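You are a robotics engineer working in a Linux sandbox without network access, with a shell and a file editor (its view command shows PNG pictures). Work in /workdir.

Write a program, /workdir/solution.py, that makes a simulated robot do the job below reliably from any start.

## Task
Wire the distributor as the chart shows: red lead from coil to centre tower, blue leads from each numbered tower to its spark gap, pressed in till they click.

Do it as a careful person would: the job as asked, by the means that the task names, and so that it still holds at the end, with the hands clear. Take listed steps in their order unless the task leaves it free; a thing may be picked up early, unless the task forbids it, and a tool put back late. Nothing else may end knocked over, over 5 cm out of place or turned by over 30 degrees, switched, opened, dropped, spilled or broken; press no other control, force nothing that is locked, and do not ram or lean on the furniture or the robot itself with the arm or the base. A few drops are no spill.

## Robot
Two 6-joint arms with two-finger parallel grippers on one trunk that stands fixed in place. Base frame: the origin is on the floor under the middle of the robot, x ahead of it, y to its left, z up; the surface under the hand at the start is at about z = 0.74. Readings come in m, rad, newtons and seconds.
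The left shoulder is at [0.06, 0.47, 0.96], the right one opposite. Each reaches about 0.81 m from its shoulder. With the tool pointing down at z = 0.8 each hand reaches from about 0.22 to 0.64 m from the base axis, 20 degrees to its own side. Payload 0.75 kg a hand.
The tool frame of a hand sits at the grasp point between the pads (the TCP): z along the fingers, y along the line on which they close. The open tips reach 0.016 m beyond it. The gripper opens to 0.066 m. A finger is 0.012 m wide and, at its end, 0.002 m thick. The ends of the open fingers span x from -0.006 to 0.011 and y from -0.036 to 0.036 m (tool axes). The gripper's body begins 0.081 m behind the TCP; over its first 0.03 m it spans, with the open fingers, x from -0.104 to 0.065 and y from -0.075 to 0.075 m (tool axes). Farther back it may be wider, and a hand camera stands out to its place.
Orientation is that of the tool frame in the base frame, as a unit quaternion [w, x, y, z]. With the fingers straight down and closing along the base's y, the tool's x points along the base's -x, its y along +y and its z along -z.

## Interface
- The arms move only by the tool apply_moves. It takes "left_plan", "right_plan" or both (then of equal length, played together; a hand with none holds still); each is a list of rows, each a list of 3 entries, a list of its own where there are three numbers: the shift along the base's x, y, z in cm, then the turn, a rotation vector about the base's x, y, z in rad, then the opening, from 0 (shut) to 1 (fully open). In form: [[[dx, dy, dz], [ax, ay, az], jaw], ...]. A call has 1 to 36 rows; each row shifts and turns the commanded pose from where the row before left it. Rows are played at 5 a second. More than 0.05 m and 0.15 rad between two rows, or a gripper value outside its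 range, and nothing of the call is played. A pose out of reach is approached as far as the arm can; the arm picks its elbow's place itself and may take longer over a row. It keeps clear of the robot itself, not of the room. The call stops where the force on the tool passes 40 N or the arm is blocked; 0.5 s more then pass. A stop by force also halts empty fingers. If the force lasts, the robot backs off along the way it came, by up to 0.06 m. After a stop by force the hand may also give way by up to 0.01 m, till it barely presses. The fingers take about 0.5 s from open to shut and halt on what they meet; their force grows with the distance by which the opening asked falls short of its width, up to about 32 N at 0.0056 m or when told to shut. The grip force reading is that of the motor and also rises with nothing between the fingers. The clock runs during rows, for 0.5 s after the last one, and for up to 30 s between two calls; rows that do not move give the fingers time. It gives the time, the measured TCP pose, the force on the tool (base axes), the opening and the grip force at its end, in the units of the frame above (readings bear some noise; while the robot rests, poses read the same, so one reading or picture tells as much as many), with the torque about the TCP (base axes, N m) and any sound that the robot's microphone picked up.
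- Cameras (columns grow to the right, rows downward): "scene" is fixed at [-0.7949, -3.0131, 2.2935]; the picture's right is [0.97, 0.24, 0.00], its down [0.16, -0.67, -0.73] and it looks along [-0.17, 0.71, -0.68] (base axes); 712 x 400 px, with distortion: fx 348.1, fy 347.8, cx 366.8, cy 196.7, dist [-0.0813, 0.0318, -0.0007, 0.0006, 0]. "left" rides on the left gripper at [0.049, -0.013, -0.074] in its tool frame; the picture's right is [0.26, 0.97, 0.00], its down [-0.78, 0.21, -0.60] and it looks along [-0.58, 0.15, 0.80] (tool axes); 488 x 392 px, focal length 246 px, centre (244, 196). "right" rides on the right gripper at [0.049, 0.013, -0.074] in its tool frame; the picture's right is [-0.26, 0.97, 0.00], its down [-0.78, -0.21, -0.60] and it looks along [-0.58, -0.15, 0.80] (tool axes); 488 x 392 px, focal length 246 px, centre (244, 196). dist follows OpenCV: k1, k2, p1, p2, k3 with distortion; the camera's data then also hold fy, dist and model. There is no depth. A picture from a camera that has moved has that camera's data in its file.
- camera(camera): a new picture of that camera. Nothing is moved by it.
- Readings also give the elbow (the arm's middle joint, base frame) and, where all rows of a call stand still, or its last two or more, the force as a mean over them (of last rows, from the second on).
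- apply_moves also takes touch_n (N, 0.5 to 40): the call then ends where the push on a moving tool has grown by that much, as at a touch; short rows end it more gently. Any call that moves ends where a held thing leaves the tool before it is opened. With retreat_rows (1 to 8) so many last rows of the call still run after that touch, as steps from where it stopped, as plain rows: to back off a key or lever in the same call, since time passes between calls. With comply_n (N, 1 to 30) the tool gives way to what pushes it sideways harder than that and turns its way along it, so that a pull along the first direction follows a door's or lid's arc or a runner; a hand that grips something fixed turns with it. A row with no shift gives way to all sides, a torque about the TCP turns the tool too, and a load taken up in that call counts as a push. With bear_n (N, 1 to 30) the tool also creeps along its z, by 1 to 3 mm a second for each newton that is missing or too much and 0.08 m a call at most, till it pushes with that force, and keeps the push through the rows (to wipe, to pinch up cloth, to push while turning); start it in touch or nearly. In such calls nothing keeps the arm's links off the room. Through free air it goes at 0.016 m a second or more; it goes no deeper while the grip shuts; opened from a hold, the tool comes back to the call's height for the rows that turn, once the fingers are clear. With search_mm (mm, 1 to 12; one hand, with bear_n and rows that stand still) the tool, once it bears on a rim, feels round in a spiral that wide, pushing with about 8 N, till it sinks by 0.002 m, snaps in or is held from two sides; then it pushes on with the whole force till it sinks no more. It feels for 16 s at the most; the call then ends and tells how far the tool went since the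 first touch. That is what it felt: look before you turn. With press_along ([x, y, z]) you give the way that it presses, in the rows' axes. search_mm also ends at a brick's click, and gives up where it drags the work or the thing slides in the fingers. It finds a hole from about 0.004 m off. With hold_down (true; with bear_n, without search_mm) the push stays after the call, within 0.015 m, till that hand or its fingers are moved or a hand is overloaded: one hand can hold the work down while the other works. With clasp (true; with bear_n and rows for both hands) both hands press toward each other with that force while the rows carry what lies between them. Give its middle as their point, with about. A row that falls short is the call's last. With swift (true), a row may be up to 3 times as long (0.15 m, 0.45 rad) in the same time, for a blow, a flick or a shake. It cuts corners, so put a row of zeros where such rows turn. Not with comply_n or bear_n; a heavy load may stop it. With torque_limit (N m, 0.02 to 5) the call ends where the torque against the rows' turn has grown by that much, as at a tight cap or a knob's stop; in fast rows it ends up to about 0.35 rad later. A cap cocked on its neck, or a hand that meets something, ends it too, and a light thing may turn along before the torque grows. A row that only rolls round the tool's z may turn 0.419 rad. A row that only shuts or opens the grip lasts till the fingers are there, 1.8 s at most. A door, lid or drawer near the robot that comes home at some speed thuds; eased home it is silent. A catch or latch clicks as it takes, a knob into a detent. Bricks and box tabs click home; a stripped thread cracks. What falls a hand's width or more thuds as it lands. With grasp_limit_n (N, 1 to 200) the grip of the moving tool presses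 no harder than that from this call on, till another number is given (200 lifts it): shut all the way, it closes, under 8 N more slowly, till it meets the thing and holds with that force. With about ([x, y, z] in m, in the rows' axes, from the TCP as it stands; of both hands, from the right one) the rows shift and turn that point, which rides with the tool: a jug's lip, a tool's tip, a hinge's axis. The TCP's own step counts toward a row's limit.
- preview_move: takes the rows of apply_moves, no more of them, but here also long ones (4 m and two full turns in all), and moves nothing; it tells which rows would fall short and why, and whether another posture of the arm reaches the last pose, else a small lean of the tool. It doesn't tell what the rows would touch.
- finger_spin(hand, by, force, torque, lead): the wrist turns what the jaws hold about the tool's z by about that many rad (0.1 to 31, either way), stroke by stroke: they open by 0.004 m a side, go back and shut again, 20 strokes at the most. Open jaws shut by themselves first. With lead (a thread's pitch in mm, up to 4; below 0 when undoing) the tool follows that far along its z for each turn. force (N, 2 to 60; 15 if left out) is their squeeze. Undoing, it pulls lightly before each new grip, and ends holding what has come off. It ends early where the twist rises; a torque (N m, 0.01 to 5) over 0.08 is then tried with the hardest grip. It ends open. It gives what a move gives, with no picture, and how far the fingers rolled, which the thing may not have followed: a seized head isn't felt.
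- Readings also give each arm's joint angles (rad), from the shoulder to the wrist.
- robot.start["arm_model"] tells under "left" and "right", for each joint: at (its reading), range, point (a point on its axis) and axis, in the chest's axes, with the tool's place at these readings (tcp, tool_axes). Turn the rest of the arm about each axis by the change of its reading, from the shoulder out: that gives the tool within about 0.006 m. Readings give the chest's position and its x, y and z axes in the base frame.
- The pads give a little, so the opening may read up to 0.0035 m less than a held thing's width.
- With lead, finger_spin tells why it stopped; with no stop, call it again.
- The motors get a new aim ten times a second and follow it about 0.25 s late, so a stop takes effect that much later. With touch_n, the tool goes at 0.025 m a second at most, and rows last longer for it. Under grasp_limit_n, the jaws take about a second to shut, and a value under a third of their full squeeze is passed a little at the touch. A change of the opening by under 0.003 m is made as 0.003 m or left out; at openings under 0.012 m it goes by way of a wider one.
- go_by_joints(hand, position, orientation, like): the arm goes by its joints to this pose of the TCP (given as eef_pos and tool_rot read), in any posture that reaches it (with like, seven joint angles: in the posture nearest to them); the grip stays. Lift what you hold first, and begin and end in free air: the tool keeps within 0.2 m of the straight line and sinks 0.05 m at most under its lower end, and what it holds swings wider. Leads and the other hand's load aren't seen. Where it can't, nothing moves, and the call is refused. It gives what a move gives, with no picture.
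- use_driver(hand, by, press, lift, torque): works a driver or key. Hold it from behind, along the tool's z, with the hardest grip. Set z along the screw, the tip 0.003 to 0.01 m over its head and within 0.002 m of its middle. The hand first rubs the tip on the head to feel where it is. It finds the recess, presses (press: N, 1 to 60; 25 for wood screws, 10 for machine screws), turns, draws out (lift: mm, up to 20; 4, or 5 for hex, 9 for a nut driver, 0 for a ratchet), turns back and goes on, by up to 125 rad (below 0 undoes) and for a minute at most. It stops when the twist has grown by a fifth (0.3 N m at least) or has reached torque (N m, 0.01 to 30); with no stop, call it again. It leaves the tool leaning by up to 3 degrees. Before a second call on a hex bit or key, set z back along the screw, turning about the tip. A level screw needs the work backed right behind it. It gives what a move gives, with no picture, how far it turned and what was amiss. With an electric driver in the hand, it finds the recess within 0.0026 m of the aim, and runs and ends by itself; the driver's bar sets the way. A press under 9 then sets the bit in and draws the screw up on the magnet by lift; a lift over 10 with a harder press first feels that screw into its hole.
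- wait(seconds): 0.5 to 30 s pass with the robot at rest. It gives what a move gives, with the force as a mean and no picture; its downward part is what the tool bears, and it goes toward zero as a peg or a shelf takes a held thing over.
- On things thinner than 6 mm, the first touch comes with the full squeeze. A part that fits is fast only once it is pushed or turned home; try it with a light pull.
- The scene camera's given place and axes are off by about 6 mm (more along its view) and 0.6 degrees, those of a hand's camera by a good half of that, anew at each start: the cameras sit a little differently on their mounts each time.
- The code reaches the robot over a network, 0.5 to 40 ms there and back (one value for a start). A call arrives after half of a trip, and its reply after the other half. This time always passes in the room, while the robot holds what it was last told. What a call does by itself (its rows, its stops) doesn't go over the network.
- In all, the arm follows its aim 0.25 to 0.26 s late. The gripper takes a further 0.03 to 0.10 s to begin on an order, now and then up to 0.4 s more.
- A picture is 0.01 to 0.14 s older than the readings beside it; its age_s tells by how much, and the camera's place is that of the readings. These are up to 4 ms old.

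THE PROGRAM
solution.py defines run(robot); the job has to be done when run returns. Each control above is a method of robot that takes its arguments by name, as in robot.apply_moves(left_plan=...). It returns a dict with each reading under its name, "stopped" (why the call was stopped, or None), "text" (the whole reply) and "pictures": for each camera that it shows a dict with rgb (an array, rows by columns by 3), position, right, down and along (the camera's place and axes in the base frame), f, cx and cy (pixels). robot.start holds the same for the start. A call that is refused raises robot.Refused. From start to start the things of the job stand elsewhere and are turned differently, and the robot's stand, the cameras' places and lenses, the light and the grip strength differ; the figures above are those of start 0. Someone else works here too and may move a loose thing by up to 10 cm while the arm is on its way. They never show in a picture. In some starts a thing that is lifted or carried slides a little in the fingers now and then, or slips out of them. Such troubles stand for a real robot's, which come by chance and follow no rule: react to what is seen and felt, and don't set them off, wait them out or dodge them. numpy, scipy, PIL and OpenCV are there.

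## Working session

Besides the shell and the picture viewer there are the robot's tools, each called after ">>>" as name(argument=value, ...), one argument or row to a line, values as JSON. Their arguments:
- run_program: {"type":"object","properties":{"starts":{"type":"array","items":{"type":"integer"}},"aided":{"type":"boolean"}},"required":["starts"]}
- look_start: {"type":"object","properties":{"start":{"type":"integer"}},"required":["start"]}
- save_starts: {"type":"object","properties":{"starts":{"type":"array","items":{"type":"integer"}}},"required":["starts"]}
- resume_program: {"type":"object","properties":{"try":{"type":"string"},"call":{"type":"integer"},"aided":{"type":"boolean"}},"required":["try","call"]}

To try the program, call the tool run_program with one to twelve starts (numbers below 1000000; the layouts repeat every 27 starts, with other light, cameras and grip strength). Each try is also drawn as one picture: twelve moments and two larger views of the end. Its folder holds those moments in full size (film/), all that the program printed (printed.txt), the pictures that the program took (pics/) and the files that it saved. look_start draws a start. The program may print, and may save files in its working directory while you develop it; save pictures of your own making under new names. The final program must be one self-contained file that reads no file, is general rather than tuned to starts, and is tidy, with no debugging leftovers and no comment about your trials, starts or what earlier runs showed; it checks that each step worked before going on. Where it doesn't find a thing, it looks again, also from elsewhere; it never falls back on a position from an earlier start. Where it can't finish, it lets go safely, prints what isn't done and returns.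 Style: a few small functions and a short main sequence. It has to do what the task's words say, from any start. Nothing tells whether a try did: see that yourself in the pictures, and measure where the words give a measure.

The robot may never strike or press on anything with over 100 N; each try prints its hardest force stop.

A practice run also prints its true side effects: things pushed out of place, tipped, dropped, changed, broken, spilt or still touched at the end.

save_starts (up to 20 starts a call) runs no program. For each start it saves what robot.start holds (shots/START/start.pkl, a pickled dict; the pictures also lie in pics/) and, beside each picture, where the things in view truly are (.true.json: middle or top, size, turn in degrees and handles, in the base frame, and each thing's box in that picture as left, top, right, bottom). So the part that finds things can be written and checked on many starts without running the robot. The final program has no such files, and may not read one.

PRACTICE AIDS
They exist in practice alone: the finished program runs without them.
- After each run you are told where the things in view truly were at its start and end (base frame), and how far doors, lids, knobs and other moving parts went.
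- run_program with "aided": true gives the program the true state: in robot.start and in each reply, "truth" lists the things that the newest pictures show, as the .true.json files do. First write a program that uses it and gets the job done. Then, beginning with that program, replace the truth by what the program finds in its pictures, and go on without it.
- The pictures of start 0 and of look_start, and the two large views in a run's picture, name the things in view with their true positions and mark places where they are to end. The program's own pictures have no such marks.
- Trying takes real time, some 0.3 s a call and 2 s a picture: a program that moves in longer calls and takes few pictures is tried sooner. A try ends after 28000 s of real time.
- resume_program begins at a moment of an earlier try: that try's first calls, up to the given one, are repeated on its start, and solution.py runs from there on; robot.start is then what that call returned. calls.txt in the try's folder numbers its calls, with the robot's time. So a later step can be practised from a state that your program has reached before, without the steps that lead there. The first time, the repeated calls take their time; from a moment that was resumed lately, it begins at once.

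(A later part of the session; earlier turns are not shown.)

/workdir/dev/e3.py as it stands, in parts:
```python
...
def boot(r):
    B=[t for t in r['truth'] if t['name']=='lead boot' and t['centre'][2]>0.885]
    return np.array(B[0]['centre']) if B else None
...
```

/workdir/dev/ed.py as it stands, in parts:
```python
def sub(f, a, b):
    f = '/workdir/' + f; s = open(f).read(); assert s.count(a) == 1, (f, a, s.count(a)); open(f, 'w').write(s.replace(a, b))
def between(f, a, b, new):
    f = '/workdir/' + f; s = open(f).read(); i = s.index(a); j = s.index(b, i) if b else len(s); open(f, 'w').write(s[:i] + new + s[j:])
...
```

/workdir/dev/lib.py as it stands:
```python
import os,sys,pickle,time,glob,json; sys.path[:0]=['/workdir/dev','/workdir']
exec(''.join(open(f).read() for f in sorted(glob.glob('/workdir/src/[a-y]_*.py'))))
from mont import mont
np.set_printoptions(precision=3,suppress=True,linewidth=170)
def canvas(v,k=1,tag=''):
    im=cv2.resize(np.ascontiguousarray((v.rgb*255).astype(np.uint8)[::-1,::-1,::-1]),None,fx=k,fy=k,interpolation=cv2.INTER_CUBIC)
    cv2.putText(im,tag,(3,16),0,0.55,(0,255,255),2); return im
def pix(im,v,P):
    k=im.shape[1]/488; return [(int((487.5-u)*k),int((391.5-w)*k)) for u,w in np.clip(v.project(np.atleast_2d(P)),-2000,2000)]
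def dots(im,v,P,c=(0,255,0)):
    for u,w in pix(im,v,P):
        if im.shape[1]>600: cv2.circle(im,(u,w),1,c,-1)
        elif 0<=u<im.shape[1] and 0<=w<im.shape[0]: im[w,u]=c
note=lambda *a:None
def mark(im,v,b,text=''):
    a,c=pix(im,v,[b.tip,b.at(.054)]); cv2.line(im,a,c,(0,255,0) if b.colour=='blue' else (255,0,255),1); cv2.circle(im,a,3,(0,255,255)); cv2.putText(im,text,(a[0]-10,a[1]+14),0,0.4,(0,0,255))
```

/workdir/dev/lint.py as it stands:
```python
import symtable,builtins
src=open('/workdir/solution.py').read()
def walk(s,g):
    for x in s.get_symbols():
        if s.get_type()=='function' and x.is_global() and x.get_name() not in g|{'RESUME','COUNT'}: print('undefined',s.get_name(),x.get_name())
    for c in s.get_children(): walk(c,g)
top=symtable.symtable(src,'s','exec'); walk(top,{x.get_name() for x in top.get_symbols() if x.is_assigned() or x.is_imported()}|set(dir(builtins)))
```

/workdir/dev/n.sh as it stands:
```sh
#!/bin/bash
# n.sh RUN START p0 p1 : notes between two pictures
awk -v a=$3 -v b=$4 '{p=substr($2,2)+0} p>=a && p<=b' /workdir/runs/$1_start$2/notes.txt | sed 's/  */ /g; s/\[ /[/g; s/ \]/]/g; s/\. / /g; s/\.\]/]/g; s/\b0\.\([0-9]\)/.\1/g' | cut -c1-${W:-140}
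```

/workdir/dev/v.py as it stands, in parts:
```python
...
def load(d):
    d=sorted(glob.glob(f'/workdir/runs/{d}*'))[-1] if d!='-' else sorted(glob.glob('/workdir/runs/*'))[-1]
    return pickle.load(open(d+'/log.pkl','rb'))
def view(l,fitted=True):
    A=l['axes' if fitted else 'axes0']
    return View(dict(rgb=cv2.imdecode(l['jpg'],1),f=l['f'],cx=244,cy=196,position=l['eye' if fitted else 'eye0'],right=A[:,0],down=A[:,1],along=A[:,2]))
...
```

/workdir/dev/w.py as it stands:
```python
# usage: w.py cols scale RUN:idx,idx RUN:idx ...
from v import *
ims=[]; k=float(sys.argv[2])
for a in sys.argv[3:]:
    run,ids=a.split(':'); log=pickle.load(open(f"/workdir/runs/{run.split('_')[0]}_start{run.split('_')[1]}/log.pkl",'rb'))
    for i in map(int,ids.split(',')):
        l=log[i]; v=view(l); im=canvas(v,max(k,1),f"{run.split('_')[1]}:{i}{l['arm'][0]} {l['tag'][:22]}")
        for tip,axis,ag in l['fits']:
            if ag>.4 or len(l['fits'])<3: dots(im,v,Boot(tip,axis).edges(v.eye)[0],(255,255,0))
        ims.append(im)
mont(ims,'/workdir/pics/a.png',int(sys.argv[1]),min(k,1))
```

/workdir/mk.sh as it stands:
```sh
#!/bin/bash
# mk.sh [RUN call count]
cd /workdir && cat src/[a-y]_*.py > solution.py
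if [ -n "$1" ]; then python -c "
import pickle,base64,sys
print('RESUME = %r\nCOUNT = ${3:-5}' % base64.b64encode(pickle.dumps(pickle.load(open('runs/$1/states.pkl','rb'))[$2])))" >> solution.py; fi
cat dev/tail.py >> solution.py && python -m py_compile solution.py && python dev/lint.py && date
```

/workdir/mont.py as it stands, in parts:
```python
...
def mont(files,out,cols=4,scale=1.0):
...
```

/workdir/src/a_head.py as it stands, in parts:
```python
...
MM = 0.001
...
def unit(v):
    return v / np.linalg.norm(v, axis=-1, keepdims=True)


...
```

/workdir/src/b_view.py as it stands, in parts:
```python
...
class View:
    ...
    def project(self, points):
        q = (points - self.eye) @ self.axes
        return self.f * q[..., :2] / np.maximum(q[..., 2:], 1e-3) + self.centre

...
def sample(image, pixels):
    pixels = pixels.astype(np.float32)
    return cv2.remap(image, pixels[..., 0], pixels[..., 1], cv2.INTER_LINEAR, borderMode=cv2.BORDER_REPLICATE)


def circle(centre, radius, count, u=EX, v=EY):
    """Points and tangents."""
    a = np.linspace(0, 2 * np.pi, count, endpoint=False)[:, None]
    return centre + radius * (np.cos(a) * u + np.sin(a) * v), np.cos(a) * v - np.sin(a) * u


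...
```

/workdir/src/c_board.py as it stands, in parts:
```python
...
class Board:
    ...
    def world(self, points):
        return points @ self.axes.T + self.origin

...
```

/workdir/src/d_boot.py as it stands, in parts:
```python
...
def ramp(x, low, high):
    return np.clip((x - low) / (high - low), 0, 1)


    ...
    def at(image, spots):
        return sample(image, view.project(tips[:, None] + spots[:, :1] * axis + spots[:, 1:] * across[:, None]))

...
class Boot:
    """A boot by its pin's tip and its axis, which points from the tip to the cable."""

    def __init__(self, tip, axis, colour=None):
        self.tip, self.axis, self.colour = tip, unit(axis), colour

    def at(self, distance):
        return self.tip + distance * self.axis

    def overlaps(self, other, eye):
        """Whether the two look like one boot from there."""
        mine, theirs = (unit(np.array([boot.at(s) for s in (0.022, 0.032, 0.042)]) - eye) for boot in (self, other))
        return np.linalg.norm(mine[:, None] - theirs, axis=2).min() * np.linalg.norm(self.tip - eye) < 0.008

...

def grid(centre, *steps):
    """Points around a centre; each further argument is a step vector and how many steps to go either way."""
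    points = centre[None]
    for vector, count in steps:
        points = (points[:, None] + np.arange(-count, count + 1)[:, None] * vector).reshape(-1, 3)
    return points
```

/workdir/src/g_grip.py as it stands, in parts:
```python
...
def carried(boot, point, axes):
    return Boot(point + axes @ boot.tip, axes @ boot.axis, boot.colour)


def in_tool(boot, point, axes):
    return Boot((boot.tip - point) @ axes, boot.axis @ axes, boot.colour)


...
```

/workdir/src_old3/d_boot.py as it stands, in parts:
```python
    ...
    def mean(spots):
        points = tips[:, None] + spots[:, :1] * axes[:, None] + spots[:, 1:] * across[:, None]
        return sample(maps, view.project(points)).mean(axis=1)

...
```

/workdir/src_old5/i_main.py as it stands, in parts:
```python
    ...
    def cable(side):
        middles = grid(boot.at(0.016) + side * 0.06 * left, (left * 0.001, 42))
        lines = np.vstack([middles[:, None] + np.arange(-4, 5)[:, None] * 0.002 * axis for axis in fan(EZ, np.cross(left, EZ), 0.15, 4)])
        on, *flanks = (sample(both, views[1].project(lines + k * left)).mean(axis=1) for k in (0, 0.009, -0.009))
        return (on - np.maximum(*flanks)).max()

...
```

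View /workdir/pics/a.png

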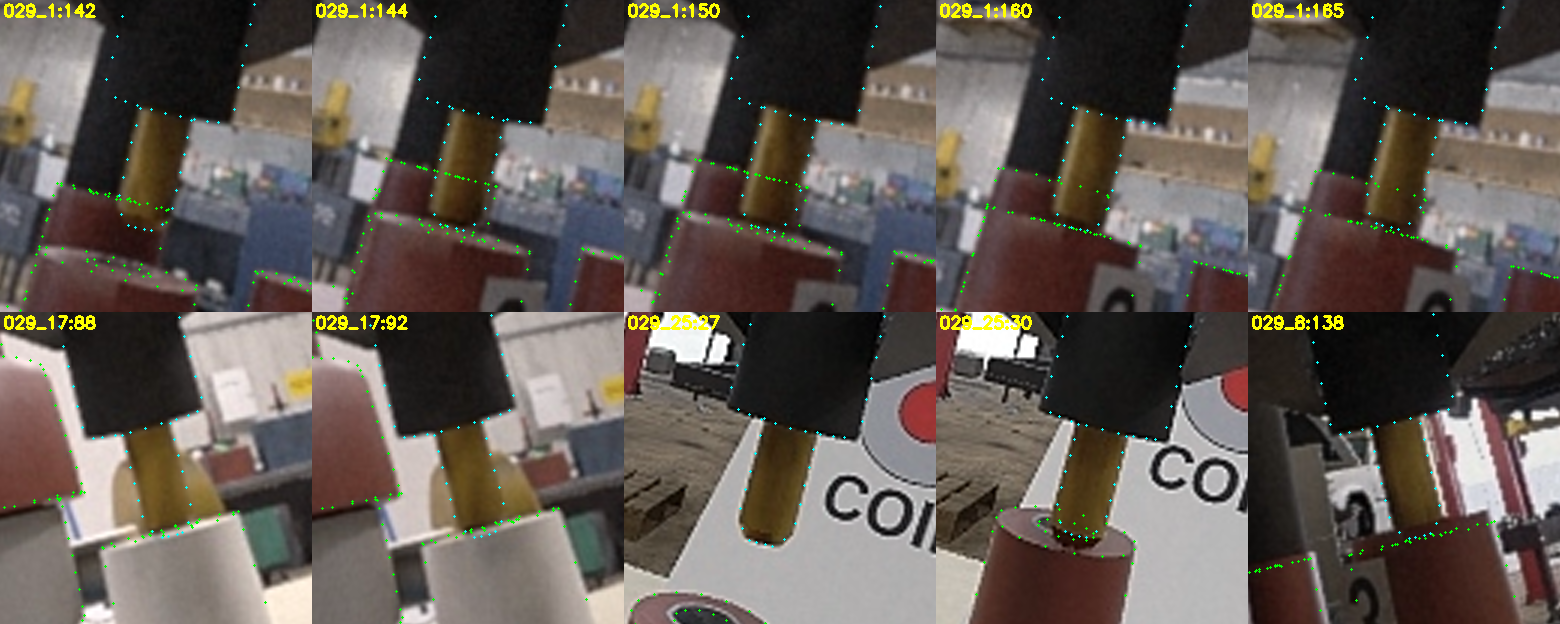

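```bash
cd /workdir && f(){ echo "## $1"; W=200 dev/n.sh 029 $1 $2 $3 | cut -d' ' -f2- | sed 's/ off / /' | tr '\n' ';' | cut -c1-${4:-1500}; echo; }; f 17 152 167; f 25 80 97; f 25 116 123; f 18 98 116 1100; f 25 175 192 900
```

```text
## 17
p152 entry tower 2 cost 9.96 h 76 w 76;p152 force [-3.7 -3.6 1.8];p153 [-3 2.1 9.5] [.3 0] 127 .73;p154 [-2.9 2.5 9.6] [-.1 -1.2] 126 .72;p155 [-.3 3.4 7.8] [.3 -1] 119 .72;p156 [-1.3 1 2.8] [.6 -.5] 116 .76;p157 [-1 1.2 2.8] [.8 -.6] 117 .73;p158 [-1 .9 2.9] [.8 -.5] 119 .63;p159 [-1 .8 3] [1.1 -.6] 120 .70;p160 [-1.5 .7 3.5] [1.3 -.5] 119 .67;p160 lowered;p161 [-.9 .2 .6] [1.1 -.4] 102 .68;p162 [-.8 .8 .8] [1.5 -.2] 108 .68;p163 [-.7 1.3 .9] [1.4 -.3] 106 .68;p164 [-1.6 .9 -.8] [1.6 -.2] 101 .71;p165 [-1.5 1.1 -.8] [1.8 -0] 106 .73;p166 [-1.6 1 -.8] [1.7 0] 105 .69;p166 !! False (stopped in row 2 (right hand): the force on the tool passed its limit at 40 N ; the commanded pose is now the measured one);p166 OOPS the right arm did not get through its move (stopped in row 2 second_end/take_and_plug/plug/push_home/enter/shift/move/follow/command;p166 at [22 34 177] [.144 .823 -.549] [.74 .64 1.41 1.23 .57 -1.47] [-7.6 -10.4 6] [-.21 -.4 -.65];p167 observed;p167 way 4 -2.64;p167 ===== 2 5 850.30;

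## 25
p80 entry tower 1 cost 3.20 h -30 w -30;p80 force [-1.7 4.4 8.6];p81 [.9 1.2 8.5] [-.4 .6] 48 .86;p82 [1.2 1 8.3] [-1 .8] 50 .88;p83 [.7 1.7 7.9] [.2 -.1] 52 .86;p84 [1.1 1.2 6.2] [.3 -.3] 58 .87;p85 [2.1 .3 5.6] [.2 -.3] 60 .90;p86 [1.3 0 4.7] [-.4 -.2] 65 .89;p86 lowered;p87 [1.4 .5 -.4] [-.5 -.4] 77 .87;p88 [1.7 .2 -.5] [-.8 -.2] 75 .86;p89 [1.2 1.1 -.6] [-.5 -.4] 77 .83;p90 [1.7 .4 -.7] [-.9 -.4] 77 .83;p91 [1.9 -.5 -.6] [-1.1 -.3] 77 .83;p92 [-.1 .9 -1.4] [-.8 -.3] 88 .86;p92 press 12/4/-0 16/6/0 17/8/-1 25/6/-1 22/7/-0 26/3/0 29/4/1 27/7/2 31/6/3 31/7/4 28/5/3 33/3/4 30/4/6 29/4/5 31/3/5 36/3/6;p93 [-3.9 1.7 -7] [.2 1.7] 92 .66;p93 higher 3.68;p93 !! False (stopped in row 3 (left hand): the force on the tool passed its limit at 43 N ; the commanded pose is now the measured one);p93 press 7/2/0 12/2/2 16/5/1 26/4/1 26/3/1 26/3/2 30/3/2 34/2/2;p94 [-1.3 .4 -8.5] [-.6 2.2] 85 .79;p94 !! False (stopped in row 3 (left hand): the force on the tool passed its limit at 41 N ; the commanded pose is now the measured one);p94 press -1/1/-0 4/2/-1 11/1/-0 14/1/-1 18/1/-1 21/2/-1 24/4/-1 26/3/-0 30/4/0 34/8/0 34/3/0 34/2/1;p95 [-1.8 .6 -9.3] [.3 1.7] 89 .74;p95 !! False (stopped in row 3 (left hand): the force on the tool passed its limit at 41 N ; the commanded pose is now the measured one);p95 press -0/5/-0 7/1/-0 7/3/-0 16/2/0 21/0/-0 24/3/0 26/2/-0 27/5/0 30/3/1;p96 [-1.5 .5 -9.4] [.4 1.8] 89 .74;p96 OOPS the boot did not snap into the tower 1 second_end/take_and_plug/plug/push_

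## 25
p116 seen () pairs (1.82 1.41 1.00);p116 take l [71 39 161] [-.04 -0 1] cost 11.91 h -31 .04 30 22;p116 way 12 -6.53;p117 refound [71 38 162] [-.06 .04 1] .95;p118 refound [71 38 162] [-.09 .05 1] .95;p119 refound [71 38 162] [-.09 .05 .99] .85;p120 held [3.7 -.1 8.2] [-.869 -.046 -.492] 15.50;p121 [-1.8 .9 -6.8] [-2.7 -1.5] 76 .78;p121 press 5/1/-1 10/6/0 14/1/1 17/5/1 23/1/1 22/1/1 29/6/2 24/7/2 28/7/2 32/5/3 29/4/3 31/3/3 31/2/3 31/8/2 30/5/4 31/1/4;p122 [-1.9 .8 -11.1] [.4 1] 82 .75;p122 !! True (stopped in row 3 (left hand): the force on the tool passed its limit at 42 N ; the commanded pose is now the measured one);p122 press 7/11/0 11/0/1 14/9/1 19/3/-0 21/1/-0 23/6/-0 27/8/1 31/2/1;p123 [-1.5 .5 -12.4] [0 1.3] 77 .76;p123 ===== 2 4 560.20;

## 18
p98 pivot 16 .78 .37;p98 entry tower 2 cost .96 h -39 w -39;p98 force [-2.4 2.8 1.2];p99 [-1.5 -.8 8.5] [-.4 .3] 130 .61;p100 [-1.4 -.9 8.5] [-.7 .5] 133 .62;p101 [.5 -1.2 3.4] [-.8 .5] 139 .63;p101 lowered;p102 [1.8 -1.4 .4] [-.9 .4] 146 .59;p103 [-.7 .2 .5] [-.7 .1] 156 .51;p104 [.1 -.5 -.2] [-1.7 -.1] 147 .61;p105 [.2 -.8 -.2] [-1.7 -0] 144 .63;p106 [.9 -1.3 -.3] [-2 .2] 145 .63;p107 [-2.7 .8 -1.3] [-1.9 .4] 163 .55;p108 [4.4 -3.6 .1] [-3.8 -1.2] 132 .58;p109 [-3.9 4.3 -.2] [-3.3 -2.5] 173 .32;p110 [3.5 -3.3 1.1] [-3.4 -1.4] 149 .46;p111 pivot 28 .59 .50;p111 [7.9 -5.9 .4] [-8.8 5.7] 149 .59;p112 [7.8 -5.7 .4] [-11.9 8.8] 158 .64;p113 [7.2 -5.2 .3] [-11.8 8.9] 164 .68;p114 [6.4 -4.5 .4] [-12.4 9.9] 164 .61;p115 [6.4 -3.8 .3] [-12.9 10.3] 159 .60;p116 [6.2 -2.5 .4] [-13.2 10.6] 172 .62;p116 lowered;

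## 25
p175 entry tower 3 cost .62 h 100 w 100;p175 force [-2.7 -2 1];p176 [-1.7 -.5 6.4] [-.5 .9] 87 .65;p177 [-1.7 -.7 6.4] [-.5 1.4] 88 .63;p178 [-.5 -1.3 5.4] [-0 .1] 82 .60;p179 [-1 -0 3.6] [.4 .3] 78 .60;p180 [2.3 1 5.1] [-.2 -.3] 93 .62;p181 [.1 1.2 .6] [.1 -.5] 94 .59;p182 [.6 -3.1 5.1] [-0 4.3] 94 .65;p183 [.2 -.2 5] [-.4 3.8] 85 .52;p183 lowered;p184 [-1.1 -.1 -.1] [-.2 3.7] 90 .59;p185 [-.9 -.2 -0] [.2 3.8] 89 .67;p186 [-.2 -.4 0] [.2 4.2] 90 .61;p187 [.2 -.8 .2] [.2 4.5] 91 .59;p188 [.9 -.6 -.2] [.3 4.7] 73 .56;p189 [1.2 -.6 0] [-.1 5] 90 .56;p190 [1.3 -.3 -.1] [-.1 5.1] 80 .55;p191 [1.4 -.5 .1] [-.5 5.1] 88 .54;p192 [1.2 -.5 -.1] [0 4.8] 90 .53;
```

```bash
cd /workdir && for s in 18 22 1; do echo "## $s"; grep -B1 chosen runs/029_start$s/notes.txt | grep -v '^--' | sed 's/  */ /g; s/\[ /[/g; s/ \]/]/g; s/\b0\.\([0-9]\)/.\1/g; s/blue //g' | tail -n +5 | cut -c1-260; done; W=220 dev/n.sh 029 24 130 160 | grep -v " off \| seen \|slack\|press" | cut -d' ' -f2-
```

```text
## 18
c266 p69 (([.23 -.227] 36 .00 -1 2 .98) ([.211 -.379] -10 .00 1 0 .11) ([.22 -.336] -11 .00 -1 0 .11) ([.263 -.522] -5 .06 -1 3 .61) ([.252 -.264] 29 .00 1 2 .98) ([.261 -.566] -7 .12 1 3 .61))
c266 p69 chosen [.22 -.336 .746] 38
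c583 p163 (([.215 -.237] 30 .00 -1 -2 1.59) ([.246 -.267] 24 .00 1 -2 1.59) ([.259 -.566] -5 .11 1 0 .03) ([.263 -.522] -5 .10 -1 0 .03))
c583 p163 chosen [.263 -.522 .746] 38
c703 p197 (([.214 -.238] 30 .00 -1 2 1.25) ([.246 -.268] 27 .00 1 2 1.25))
c703 p197 chosen [.246 -.268 .746] 22
c755 p212 (([.211 -.205] 38 .00 -1 9 4) ([.3 -.235] -4 .89 1 9 4))
c755 p212 chosen [.3 -.235 .746] 38
c780 p217 (([.212 -.206] 38 .00 -1 9 4) ([.299 -.236] -9 .10 1 9 4))
c780 p217 chosen [.299 -.236 .747] 38
c805 p222 (([.212 -.206] 38 .00 -1 9 4) ([.299 -.235] -4 .86 1 9 4))
c805 p222 chosen [.299 -.235 .747] 38
c830 p227 (([.212 -.206] 38 .00 -1 9 4) ([.299 -.235] -4 .85 1 9 4))
c830 p227 chosen [.299 -.235 .748] 38
c855 p232 (([.212 -.205] 38 .00 -1 9 4) ([.298 -.238] 3 1.00 1 9 4))
c855 p232 chosen [.298 -.238 .748] 38
## 22
c258 p69 (([.31 -.171] 16 .00 1 -2 .92) ([.328 -.25] 9 .00 1 2 .38) ([.443 -.408] -30 .00 1 -1 .03) ([.322 -.203] 9 .01 -1 2 .38) ([.302 -.123] 19 .00 -1 -2 .92) ([.464 -.369] -30 .00 -1 -1 .03))
c258 p69 chosen [.31 -.171 .745] 22
c301 p79 (([.321 -.203] 9 .02 -1 0 .30) ([.334 -.335] -46 .00 1 16 4) ([.328 -.249] 10 .08 1 0 .30) ([.466 -.368] -30 .00 0 0 4) ([.374 -.269] -76 .08 -1 16 4))
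c301 p79 chosen [.328 -.249 .747] 38
c423 p110 (([.466 -.368] -30 .02 0 0 4) ([.334 -.33] -49 .02 1 16 4) ([.372 -.269] -75 .01 -1 16 4))
c423 p110 chosen [.466 -.368 .747] 38
c588 p154 (([.386 -.245] -49 .00 1 24 3.25) ([.412 -.21] -69 .01 -1 24 3.25))
c588 p154 chosen [.386 -.245 .746] 38
c628 p163 (([.288 -.2] -10 .00 1 44 4) ([.284 -.113] -46 .00 -1 44 4))
c628 p163 chosen [.288 -.2 .746] 38
## 1
c208 p64 (([.293 .388] -14 .00 1 17 4) ([.316 .48] -32 .00 -1 17 4))
c208 p64 chosen [.293 .388 .745] 38
c362 p100 (([.392 -.458] 4 .00 1 0 .09) ([.39 -.414] 4 .00 -1 0 .09) ([.291 -.242] 32 .00 1 6 .49) ([.267 -.205] 35 .00 -1 6 .49) ([.369 -.351] 29 .00 1 1 .07) ([.347 -.312] 29 .00 -1 1 .07))
c362 p100 chosen [.291 -.242 .745] 22
p133 lowered
p135 ===== 4 8 850.00
p138 ((blue [.243 -.3] -3 .00 1 -1 .31) (blue [.246 -.251] -2 .00 -1 -1 .31))
p138 chosen blue [.243 -.3 .747] 38
p141 held [.9 -1.5 10.1] [-.781 -.014 -.624] 15.10
p148 free [2 70 -88] [.04 .25 .97]
p148 plan gap 4 110 cost 8.89 [-130 -153 28] [-.25 -.05 .97]
p149 entry gap 4 cost .09 h 110 w 110
p149 force [1.8 .3 1.7]
p153 lowered
p159 ===== 4 9 1004.50
```

```bash
cd /workdir && W=250 dev/n.sh 029 24 159 200 | grep -v " off \| seen \|slack\|press\|observed\|=====\|refound" | cut -d' ' -f2- | sed 's/the right arm did not get through its move//; s/second_end.take_and_plug.//' | head -24; grep -h "would meet" runs/02[89]*/notes.txt | sed 's/.*would meet/would meet/; s/;.*//' | sort | uniq -c
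```

```text
p161 take r [-121 -153 29] [-.21 .03 .98] cost 10.52 h 95 -.06 22 22
p161 way 12 -28.47
p161 !! False (right hand oor: row 4 (row 4: the arm would meet the robot's body; short by .002 m and .122 rad))
p161 OOPS  (fell short) take_loose/travel/follow/command
p161 at [-142 -280 113] [.01 .783 -.621] [-.2 0 2.7 1.1 1 .1] [1.1 .2 0] [-.05 -.04 .03]
p163 take r [-121 -152 28] [-.23 .01 .97] cost 15.96 h 96 -.03 22 22
p163 way 12 -29.10
p163 !! False (right hand oor: row 10 (row 10: the arm would meet the robot's body; short by .002 m and .105 rad))
p163 OOPS  (fell short) take_loose/travel/follow/command
p163 at [-142 -270 98] [-.039 .819 -.573] [-.2 .2 2.7 1.2 1 .8] [-2.3 .2 1] [-.09 -.03 -.01]
p165 take r [-121 -152 28] [-.23 .01 .97] cost 21.07 h 96 -.03 22 22
p165 way 12 -30.31
p165 !! False (right hand oor: row 11 (row 11: the arm would meet the robot's body; short by .001 m and .07 rad))
p165 OOPS  (fell short) take_loose/travel/follow/command
p165 at [-143 -270 97] [-.041 .815 -.578] [-.2 .2 2.7 1.2 1 .8] [-1.7 .6 .3] [-.06 -.03 .02]
p167 take r [-120 -155 30] [-.23 -.01 .97] cost 17.56 h 131 -.14 38 22
p170 !! False (stopped in row 10 (right hand): the force on the tool passed its limit at 46 N ; the commanded pose is now the measured one)
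p170 OOPS  (stopped in row 1 take_loose/go/move/follow/command
p170 at [-109 -170 50] [-.309 .568 -.763] [.4 .4 2.3 1 .8 -2.8] [-.9 -3.9 4.9] [.18 -.01 .03]
p173 take r [-121 -154 30] [-.23 -0 .97] cost 22.03 h 131 -.15 38 22
p176 !! False (stopped in row 11 (right hand): the force on the tool passed its limit at 44 N ; the commanded pose is now the measured one)
p176 OOPS  (stopped in row 1 take_loose/go/move/follow/command
p176 at [-109 -170 50] [-.318 .564 -.762] [.4 .4 2.3 1 .8 -2.8] [-.1 -4 3.9] [.17 0 0]
p179 take r [-121 -152 28] [-.23 .01 .97] cost 26.36 h 96 -.04 22 22
     25 would meet the robot's body
```

```bash
cd /workdir && W=250 dev/n.sh 029 22 163 200 | grep -v " off \| seen \|slack\|press\|observed\|=====\|refound" | cut -d' ' -f2- | sed 's/the right arm did not get through its move//; s/second_end.take_and_plug.//' | head -20;  W=250 dev/n.sh 029 7 18 72 | grep  "free\|plan\|take\|held\|pivot" | cut -d' ' -f2-
```

```text
p163 ((blue [.288 -.2] -10 .00 1 44 4) (blue [.284 -.113] -46 .00 -1 44 4))
p163 chosen blue [.288 -.2 .746] 38
p166 held [-1.3 -1 9.8] [-.795 .019 -.607] 16.00
p169 free [18 16 -43] [-.19 -.02 .98]
p169 plan gap 4 85 cost 16.80 [-78 -112 77] [-0 -.19 .98]
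p170 entry gap 4 cost .05 h 85 w 85
p170 force [-2.3 -1.8 1.5]
p178 lowered
p182 take r [-88 -137 72] [-.05 -.7 .71] cost 4.01 h -4 -.00 30 28
p182 way 12 -24.59
p186 held [1.5 -.9 7] [-.869 -.003 -.494] 15.60
p186 way 12 -9.45
p186 !! False (stopped in row 8 (right hand): the force on the tool passed its limit at 40 N ; the commanded pose is now the measured one)
p186 OOPS  (stopped in row 8 plug/bring/travel/follow/command
p186 at [-94 -175 268] [.886 .124 -.447] [1.1 .1 2 -1.4 .8 2.2] [5 -.6 -4.8] [-.24 -.48 -.18]
p186 way 4 -2.45
p186 !! False (stopped in row 4 (right hand): the force on the tool passed its limit at 40 N ; the commanded pose is now the measured one)
p186 !! False (heard: thud)
p186 !! False (heard: thud)
p19 free [-15 60 -134] [-.88 -.12 .46]
p19 plan coil 6 cost 5.22 [28 177 24] [-.86 -.21 .46]
p28 take l [37 181 41] [-.15 -.28 .95] cost .34 h -3 .15 38 28
p30 OOPS the left arm can't reach [.45 .26 .78] second_end/take_and_plug/take_loose/travel
p33 take l [43 173 36] [-.09 -.33 .94] cost 1.42 h -25 -.07 38 28
p37 OOPS there is no boot between the fingers second_end/take_and_plug/take_loose/shut_on/measure_held
p40 take l [44 172 35] [-.08 -.34 .94] cost 1.78 h -66 -.29 38 28
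p44 OOPS there is no boot between the fingers second_end/take_and_plug/take_loose/shut_on/measure_held
p49 take l [46 174 33] [-.11 -.36 .93] cost 2.32 h -91 -.36 38 28
p52 OOPS something is in the left hand's way second_end/take_and_plug/take_loose/go
p57 take l [46 182 39] [.02 -.71 .7] cost 2.07 h -31 -.48 30 28
p61 OOPS there is no boot between the fingers second_end/take_and_plug/take_loose/shut_on/measure_held
p64 take l [43 183 39] [-0 -.71 .7] cost 5.28 h -64 -.67 22 28
p68 pivot -1 .26 .26
p68 held [1 2 6.9] [-1 .021 .011] 13.80
p69 pivot 12 .45 .37
p70 pivot 5 .64 .57
```

```bash
cd /workdir && python dev/w.py 5 0.64 029_7:27,28,34,35,36,37,42,43,59,60; W=120 dev/n.sh 029 7 33 44 | grep "refound\| at"
```

```text
c126 p34 refound [43 172 37] [-.04 -.39 .92] .95
c128 p35 refound [45 172 36] [-.02 -.4 .92] .96
c130 p36 refound [45 172 36] [-.02 -.4 .92] .93
c133 p37 at [39 171 48] [.724 -.061 -.687] [-.6 .5 2.2 2.1 .5 -2.1] [-1.8 1.2 1] [.03 -.08 -.02]
c155 p41 refound [46 173 36] [-.11 -.4 .91] .59
c157 p42 refound [50 168 31] [-.1 -.41 .91] .57
c159 p43 refound [53 169 27] [-.1 -.4 .91] .47
c162 p44 at [52 172 43] [.371 -.426 -.825] [-.3 .5 2 -1.3 .3 2.2] [-1.9 1.3 4.1] [.12 -.16 .08]
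```

View /workdir/pics/a.png

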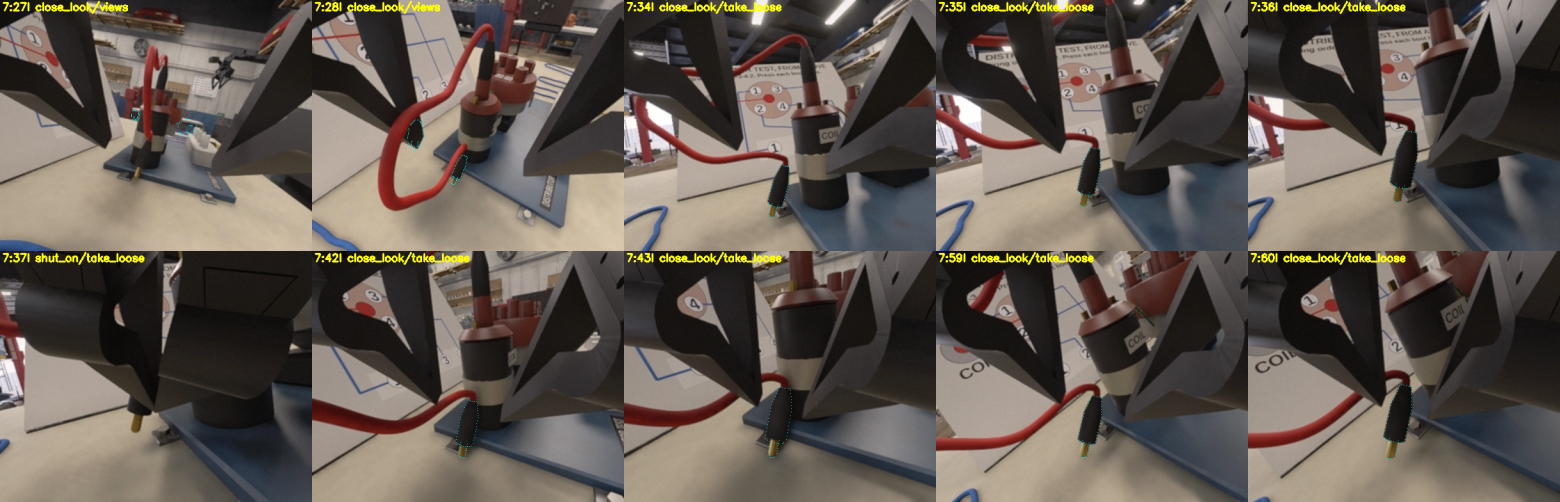

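```bash
cd /workdir && python dev/w.py 4 0.7 029_7:11,16,17,18 029_25:16,17,45,46
```

```text
(no output)
```

View /workdir/pics/a.png

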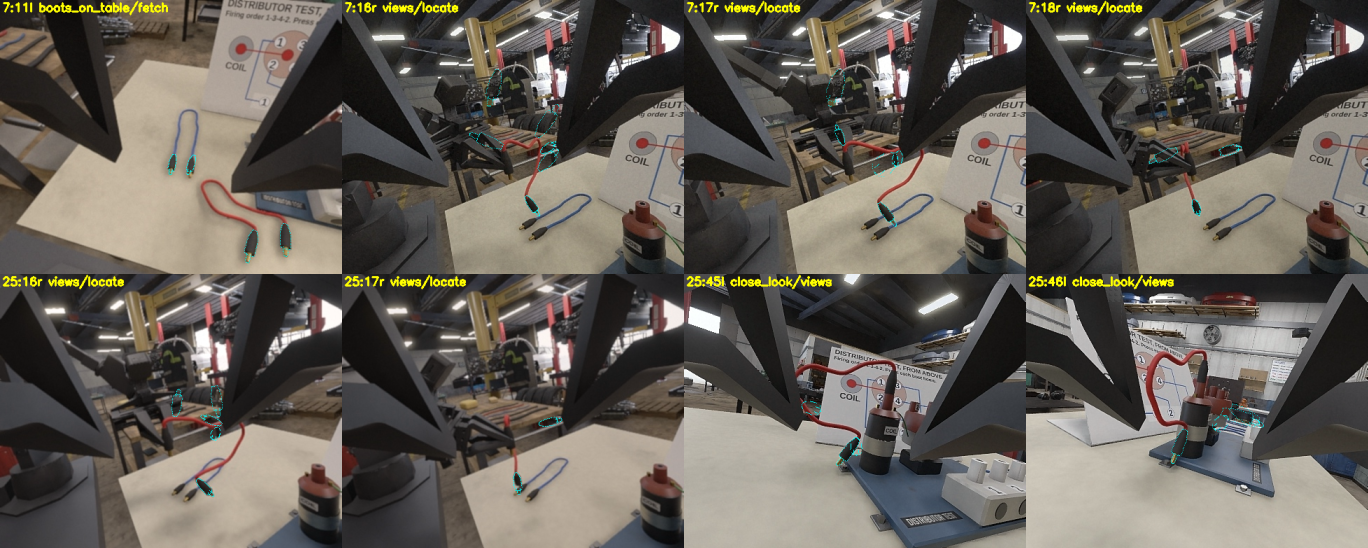

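```bash
cd /workdir && for s in 8 17 18 20 21 22 23 24 25 26; do echo -n "$s: "; awk '/===== 2 4/{f=1} /===== 3 6/{f=0} f' runs/029_start$s/notes.txt | grep -E " plan| take| entry|pivot" | cut -d' ' -f3- | sed 's/  */ /g; s/\[ /[/g; s/ \]/]/g; s/\. / /g; s/\.\]/]/g; s/\b0\.\([0-9]\)/.\1/g; s/ cost / $/; s/entry gap 2 \S* h \S*//; s/\] \[[^]]*\]/]/' | tr '\n' ';' | cut -c1-230; echo; done
```

```text
8: plan gap 2 79 $8.32 [-127 -16 27]; w 79;take l [-121 -33 29] $4.59 h 42 .11 38 28;entry tower 2 $2.20 h -53 w -53;

17: plan gap 2 -9 $15.26 [-81 -107 77]; w -66;pivot 14 .77 .70;pivot 25 .68 .60;plan gap 2 71 $15.25 [-32 -32 72]; w 71;take r [-46 -43 73] $8.90 h 143 -.25 38 28;pivot 33 .75 .72;entry tower 2 $9.96 h 76 w 76;take r [-41 -34 80] $11.

18: plan gap 2 45 $14.92 [-24 -65 41]; w 42;take l [-95 -102 66] $5.55 h -24 -.39 30 28;pivot 30 .65 .65;pivot 16 .78 .37;entry tower 2 $.96 h -39 w -39;pivot 28 .59 .50;pivot 62 .61 .43;take r [-71 -87 94] $7.33 h 68 -.44 38 28;entry

20: plan gap 2 11 $15.91 [-50 -55 79]; w 40;pivot 25 .88 .80;take r [-51 -41 76] $10.05 h 125 -.30 38 28;take r [-34 -57 62] $11.87 h 118 -.26 38 28;take r [-20 -64 39] $17.97 h 91 -.42 38 22;entry tower 2 $9.85 h 66 w 95;

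21: plan gap 2 69 $10.88 [-130 -7 31]; w 69;take l [-134 -28 28] $3.82 h -43 .11 38 28;pivot 45 .60 .53;pivot 38 .74 .62;entry tower 2 $3.82 h -60 w -88;

22: plan gap 2 0 $21.48 [-70 -51 78];plan gap 2 95 $9.48 [-130 -36 27]; w 95;take l [-130 -29 29] $3.41 h -43 .10 38 28;entry tower 2 $1.74 h -57 w -57;

23: plan gap 2 45 $12.96 [-18 -74 42]; w 36;take l [-97 -73 66] $4.33 h -10 -.43 30 28;entry tower 2 $1.98 h -65 w -65;

24: plan gap 2 45 $16.99 [-25 -73 44]; w 42;take l [-96 -84 66] $6.10 h -24 -.46 30 28;entry tower 2 $2.81 h -40 w -40;

25: plan gap 2 75 $9.95 [-125 -22 29]; w 75;take l [-128 -10 28] $4.18 h -49 .14 38 28;entry tower 2 $3.17 h -63 w -63;

26: plan gap 2 45 $9.99 [-15 -72 44]; w 45;take l [-95 -86 66] $3.97 h 11 -.48 30 28;entry tower 2 $1.26 h -60 w -60;
```

```bash
cd /workdir && cp -r src src_old9 && cat dev/ed.py | head -20 && cd dev && cat > e1.py <<'EOF'
from ed import *
# --- tails
sub(D, '''    """A boot by its pin's tip and its axis, which points from the tip to the cable."""

    def __init__(self, tip, axis, colour=None):
        self.tip, self.axis, self.colour = tip, unit(axis), colour
''', '''    """A boot by its pin's tip and its axis, which points to the cable; tail leads from the tip to points on the cable."""

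    def __init__(self, tip, axis, colour=None, tail=np.zeros((0, 3))):
        self.tip, self.axis, self.colour, self.tail = tip, unit(axis), colour, tail
''')
sub(D, '''def grid(centre, *steps):''', '''def trace_cable(boot, views):
    """Follows a boot's cable for a hand's width through several views; gives the boot's tail."""
    maps = [cv2.GaussianBlur(ramp(view.lab[..., 1] if boot.colour == "red" else -view.lab[..., 2], 12, 42), (0, 0), 2) for view in views]
    paths, scores = np.array([[boot.at(0.042), boot.at(0.054)]]), np.zeros(1)
    bends = grid(np.zeros(3), *[(0.25 * axis, 2) for axis in np.eye(3)])
    for _ in range(9):
        ahead = unit(paths[:, -1:] - paths[:, -2:-1])
        onward = unit(ahead + bends)
        points = paths[:, -1:] + 0.012 * onward
        scores = scores[:, None] + 1.5 * (onward * ahead).sum(axis=2) + np.mean(
            [sample(colour, view.project(points)) for colour, view in zip(maps, views)], axis=0)
        best = np.unravel_index(np.argsort(-scores, axis=None)[:600:3], scores.shape)
        paths, scores = np.concatenate([paths[best[0]], points[best][:, None]], axis=1), scores[best]
    return paths[0, 2:] - boot.tip


def grid(centre, *steps):''')
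sub(G, "axes @ boot.axis, boot.colour)", "axes @ boot.axis, boot.colour, boot.tail @ axes.T)")
sub(G, "boot.axis @ axes, boot.colour)", "boot.axis @ axes, boot.colour, boot.tail @ axes)")
EOF
python e1.py && cd .. && ./mk.sh && sed -n 1,40p dev/v.py
```

```text
def sub(f, a, b):
    f = '/workdir/' + f; s = open(f).read(); assert s.count(a) == 1, (f, a, s.count(a)); open(f, 'w').write(s.replace(a, b))
def between(f, a, b, new):
    f = '/workdir/' + f; s = open(f).read(); i = s.index(a); j = s.index(b, i) if b else len(s); open(f, 'w').write(s[:i] + new + s[j:])
A, B, C, D, E, F, G, H, I = ['src/' + n + '.py' for n in 'a_head b_view c_board d_boot e_arm f_bench g_grip h_plug i_main'.split()]
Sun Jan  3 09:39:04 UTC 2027
# usage: v.py RUN idx[,idx|a-b...] cols scale
from lib import *
def load(d):
    d=sorted(glob.glob(f'/workdir/runs/{d}*'))[-1] if d!='-' else sorted(glob.glob('/workdir/runs/*'))[-1]
    return pickle.load(open(d+'/log.pkl','rb'))
def view(l,fitted=True):
    A=l['axes' if fitted else 'axes0']
    return View(dict(rgb=cv2.imdecode(l['jpg'],1),f=l['f'],cx=244,cy=196,position=l['eye' if fitted else 'eye0'],right=A[:,0],down=A[:,1],along=A[:,2]))
if __name__=='__main__':
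    log=load(sys.argv[1]); ids=[]
    for a in sys.argv[2].split(','): ids+=list(range(int(a.split('-')[0]),min(int(a.split('-')[-1])+1,len(log))))
    k=float(sys.argv[4]) if len(sys.argv)>4 else 1; ims=[]
    for i in ids:
        l=log[i]; v=view(l); im=canvas(v,max(k,1),f"{i}{l['arm'][0]} {l['tag']}")
        if l['board'] and not np.allclose(l['eye'],l['eye0']): dots(im,v,Board(*l['board']).edges(v)[0])
        for tip,axis,ag in l['fits']:
            if ag>.4 or len(l['fits'])<3:
                dots(im,v,Boot(tip,axis).edges(v.eye)[0],(255,255,0)); u,w=pix(im,v,tip)[0]; cv2.putText(im,f'{ag*100:.0f}',(u+6,w+10),0,.45,(0,0,255),1)
        ims.append(im)
    mont(ims,'/workdir/pics/a.png',int(sys.argv[3]),min(k,1))
```

```bash
cd /workdir/dev && cat > t_tail.py <<'EOF'
from v import *
import re, time
ims=[]
for a in sys.argv[1:]:
    run,p=a.split(':'); p=int(p); d=f"/workdir/runs/{run.split('_')[0]}_start{run.split('_')[1]}"
    log=pickle.load(open(d+'/log.pkl','rb'))
    line=[l for l in open(d+'/notes.txt') if f' p{p} take' in l][0]
    n=[float(x) for x in re.findall(r'-?\d+\.?\d*', line.split('take')[1])]
    B=Board(*log[p]['board']); axis=unit(np.array(n[3:6])); boot=Boot(B.world(np.array(n[:3])*MM)-.027*axis,axis,'red' if p<50 else 'blue')
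    ids=[p]
    while log[ids[0]-1]['tag'].endswith('views') and len(ids)<3: ids.insert(0,ids[0]-1)
    views=[view(log[i]) for i in ids]; t=time.time(); tail=trace_cable(boot,views); print(a,ids,round(time.time()-t,2),(tail[[2,5,8]]/MM).round().tolist())
    for i in ids[-2:]+[p+1]:
        v=view(log[i]); im=canvas(v,1,f'{a} {i}')
        for u,w in pix(im,v,boot.tip+tail): cv2.circle(im,(int(u),int(w)),3,(0,255,0),-1)
        ims.append(im)
mont(ims,'/workdir/pics/a.png',6,.54)
EOF
python t_tail.py 029_7:28 029_7:33 029_25:46 029_1:115 029_1:83 029_18:93 029_25:75 029_25:230
```

```text
029_7:28 [26, 27, 28] 0.03 [[9.0, -16.0, 83.0], [20.0, -22.0, 117.0], [25.0, -40.0, 147.0]]
029_7:33 [32, 33] 0.03 [[5.0, -20.0, 85.0], [15.0, -22.0, 120.0], [25.0, -24.0, 154.0]]
029_25:46 [45, 46] 0.03 [[3.0, -45.0, 78.0], [2.0, -65.0, 108.0], [-2.0, -86.0, 136.0]]
029_1:115 [114, 115] 0.02 [[33.0, 47.0, 68.0], [17.0, 70.0, 90.0], [-5.0, 91.0, 109.0]]
029_1:83 [82, 83] 0.02 [[30.0, 7.0, 84.0], [47.0, 21.0, 113.0], [62.0, 43.0, 137.0]]
029_18:93 [91, 92, 93] 0.03 [[38.0, 2.0, 81.0], [56.0, -1.0, 112.0], [72.0, -4.0, 144.0]]
029_25:75 [74, 75] 0.03 [[8.0, 19.0, 87.0], [12.0, 27.0, 122.0], [16.0, 39.0, 156.0]]
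029_25:230 [229, 230] 0.02 [[-1.0, 18.0, 87.0], [25.0, 26.0, 109.0], [57.0, 31.0, 125.0]]
```

View /workdir/pics/a.png

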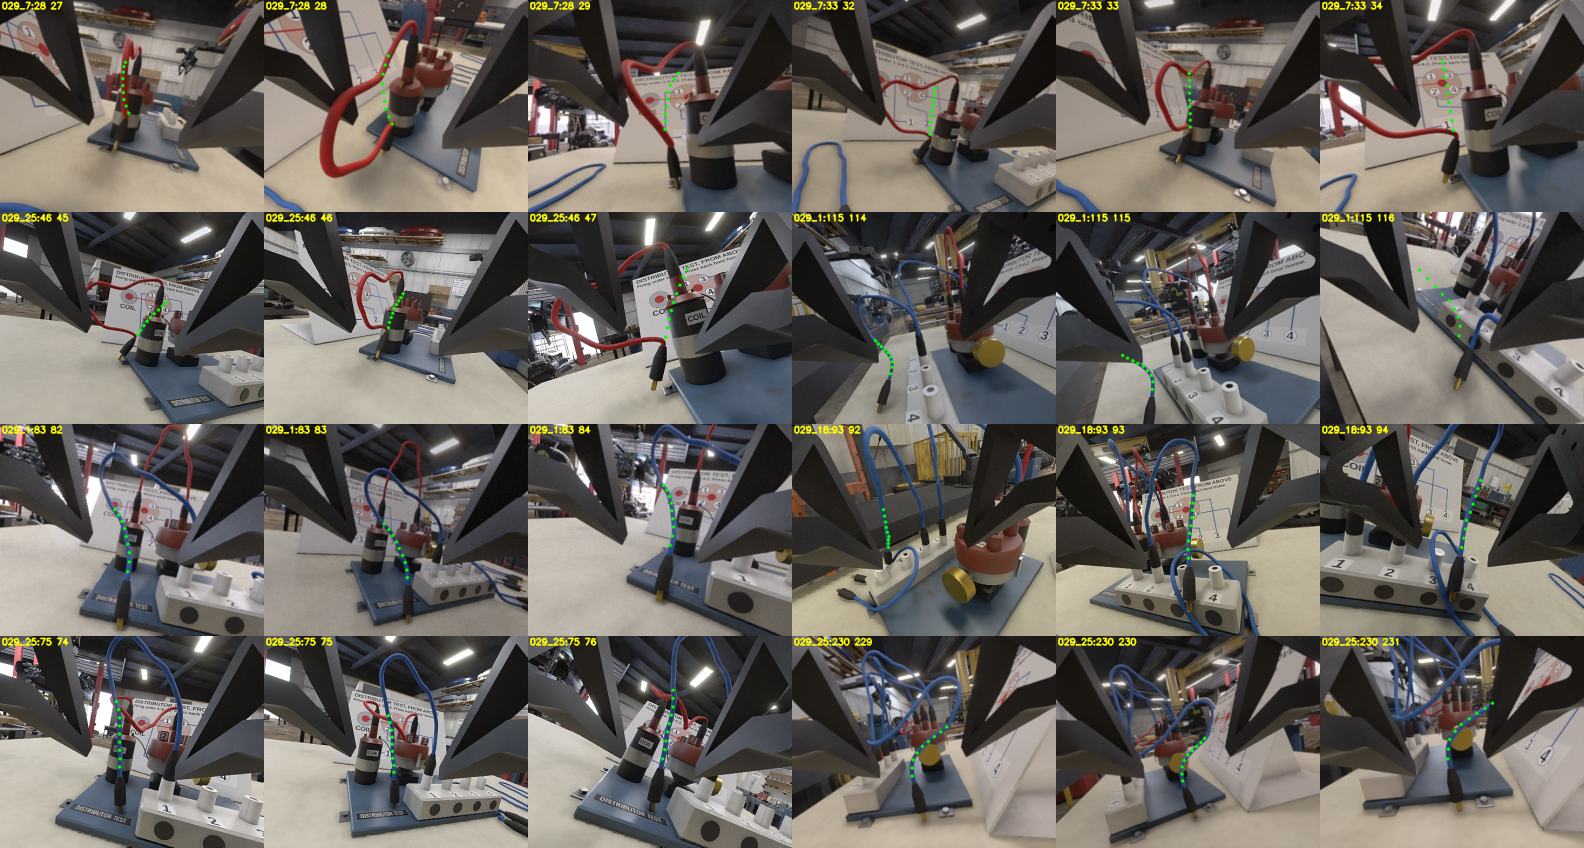

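```bash
cd /workdir/dev && cat > e2.py <<'EOF'
from ed import *
between(D, 'def trace_cable', 'def grid(centre', '''def cable_map(view, colour):
    """How much each pixel has a cable's colour, which is fuller than that of the cap or the plate."""
    r, g, b = cv2.GaussianBlur(view.rgb, (0, 0), 0.8).transpose(2, 0, 1)
    fullness = (r - g) / (r + 0.06) if colour == "red" else (b - r) / (b + 0.06)
    return np.minimum(1.5 * cv2.GaussianBlur(ramp(fullness, 0.35, 0.55), (0, 0), 2), 1)


def trace_cable(boot, views):
    """Follows a boot's cable for a hand's width through several views; gives the boot's tail."""
    maps = [cable_map(view, boot.colour) for view in views]
    paths, scores = np.array([[boot.at(0.042), boot.at(0.054)]]), np.zeros(1)
    steps = grid(np.zeros(3), *[(0.003 * axis, 4) for axis in np.eye(3)])
    steps = steps[abs(np.linalg.norm(steps, axis=1) - 0.012) < 0.0015]
    for _ in range(9):
        points, bend = paths[:, -1:] + steps, 1 - unit(paths[:, -1] - paths[:, -2]) @ unit(steps).T
        scores = scores[:, None] - bend - 10 * ramp(bend, 0.6, 1) + np.mean(
            [sample(colour, view.project(points)) for colour, view in zip(maps, views)], axis=0) ** 2
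        best = np.unravel_index(np.argsort(-scores, axis=None)[:3000], scores.shape)
        paths, scores = np.concatenate([paths[best[0]], points[best][:, None]], axis=1), scores[best]
        _, distinct = np.unique(paths[:, -1].round(5), axis=0, return_index=True)
        paths, scores = paths[distinct], scores[distinct]
    return paths[scores.argmax(), 2:] - boot.tip


''')
EOF
python e2.py && cd .. && ./mk.sh && cd dev && python t_tail.py 029_7:28 029_7:33 029_25:46 029_7:40 029_7:57 029_1:83
```

```text
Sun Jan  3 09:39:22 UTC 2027
029_7:28 [26, 27, 28] 0.19 [[-5.0, 9.0, 66.0], [-8.0, 45.0, 72.0], [-11.0, 75.0, 93.0]]
029_7:33 [32, 33] 0.16 [[-8.0, 12.0, 69.0], [-11.0, 48.0, 72.0], [-14.0, 75.0, 96.0]]
029_25:46 [45, 46] 0.13 [[2.0, 4.0, 62.0], [5.0, 40.0, 65.0], [5.0, 67.0, 86.0]]
029_7:40 [39, 40] 0.19 [[-7.0, 12.0, 69.0], [-13.0, 48.0, 72.0], [-37.0, 69.0, 87.0]]
029_7:57 [55, 56, 57] 0.29 [[1.0, -65.0, 65.0], [1.0, -92.0, 92.0], [1.0, -119.0, 119.0]]
029_1:83 [82, 83] 0.12 [[28.0, 6.0, 85.0], [46.0, 21.0, 112.0], [64.0, 42.0, 136.0]]
```

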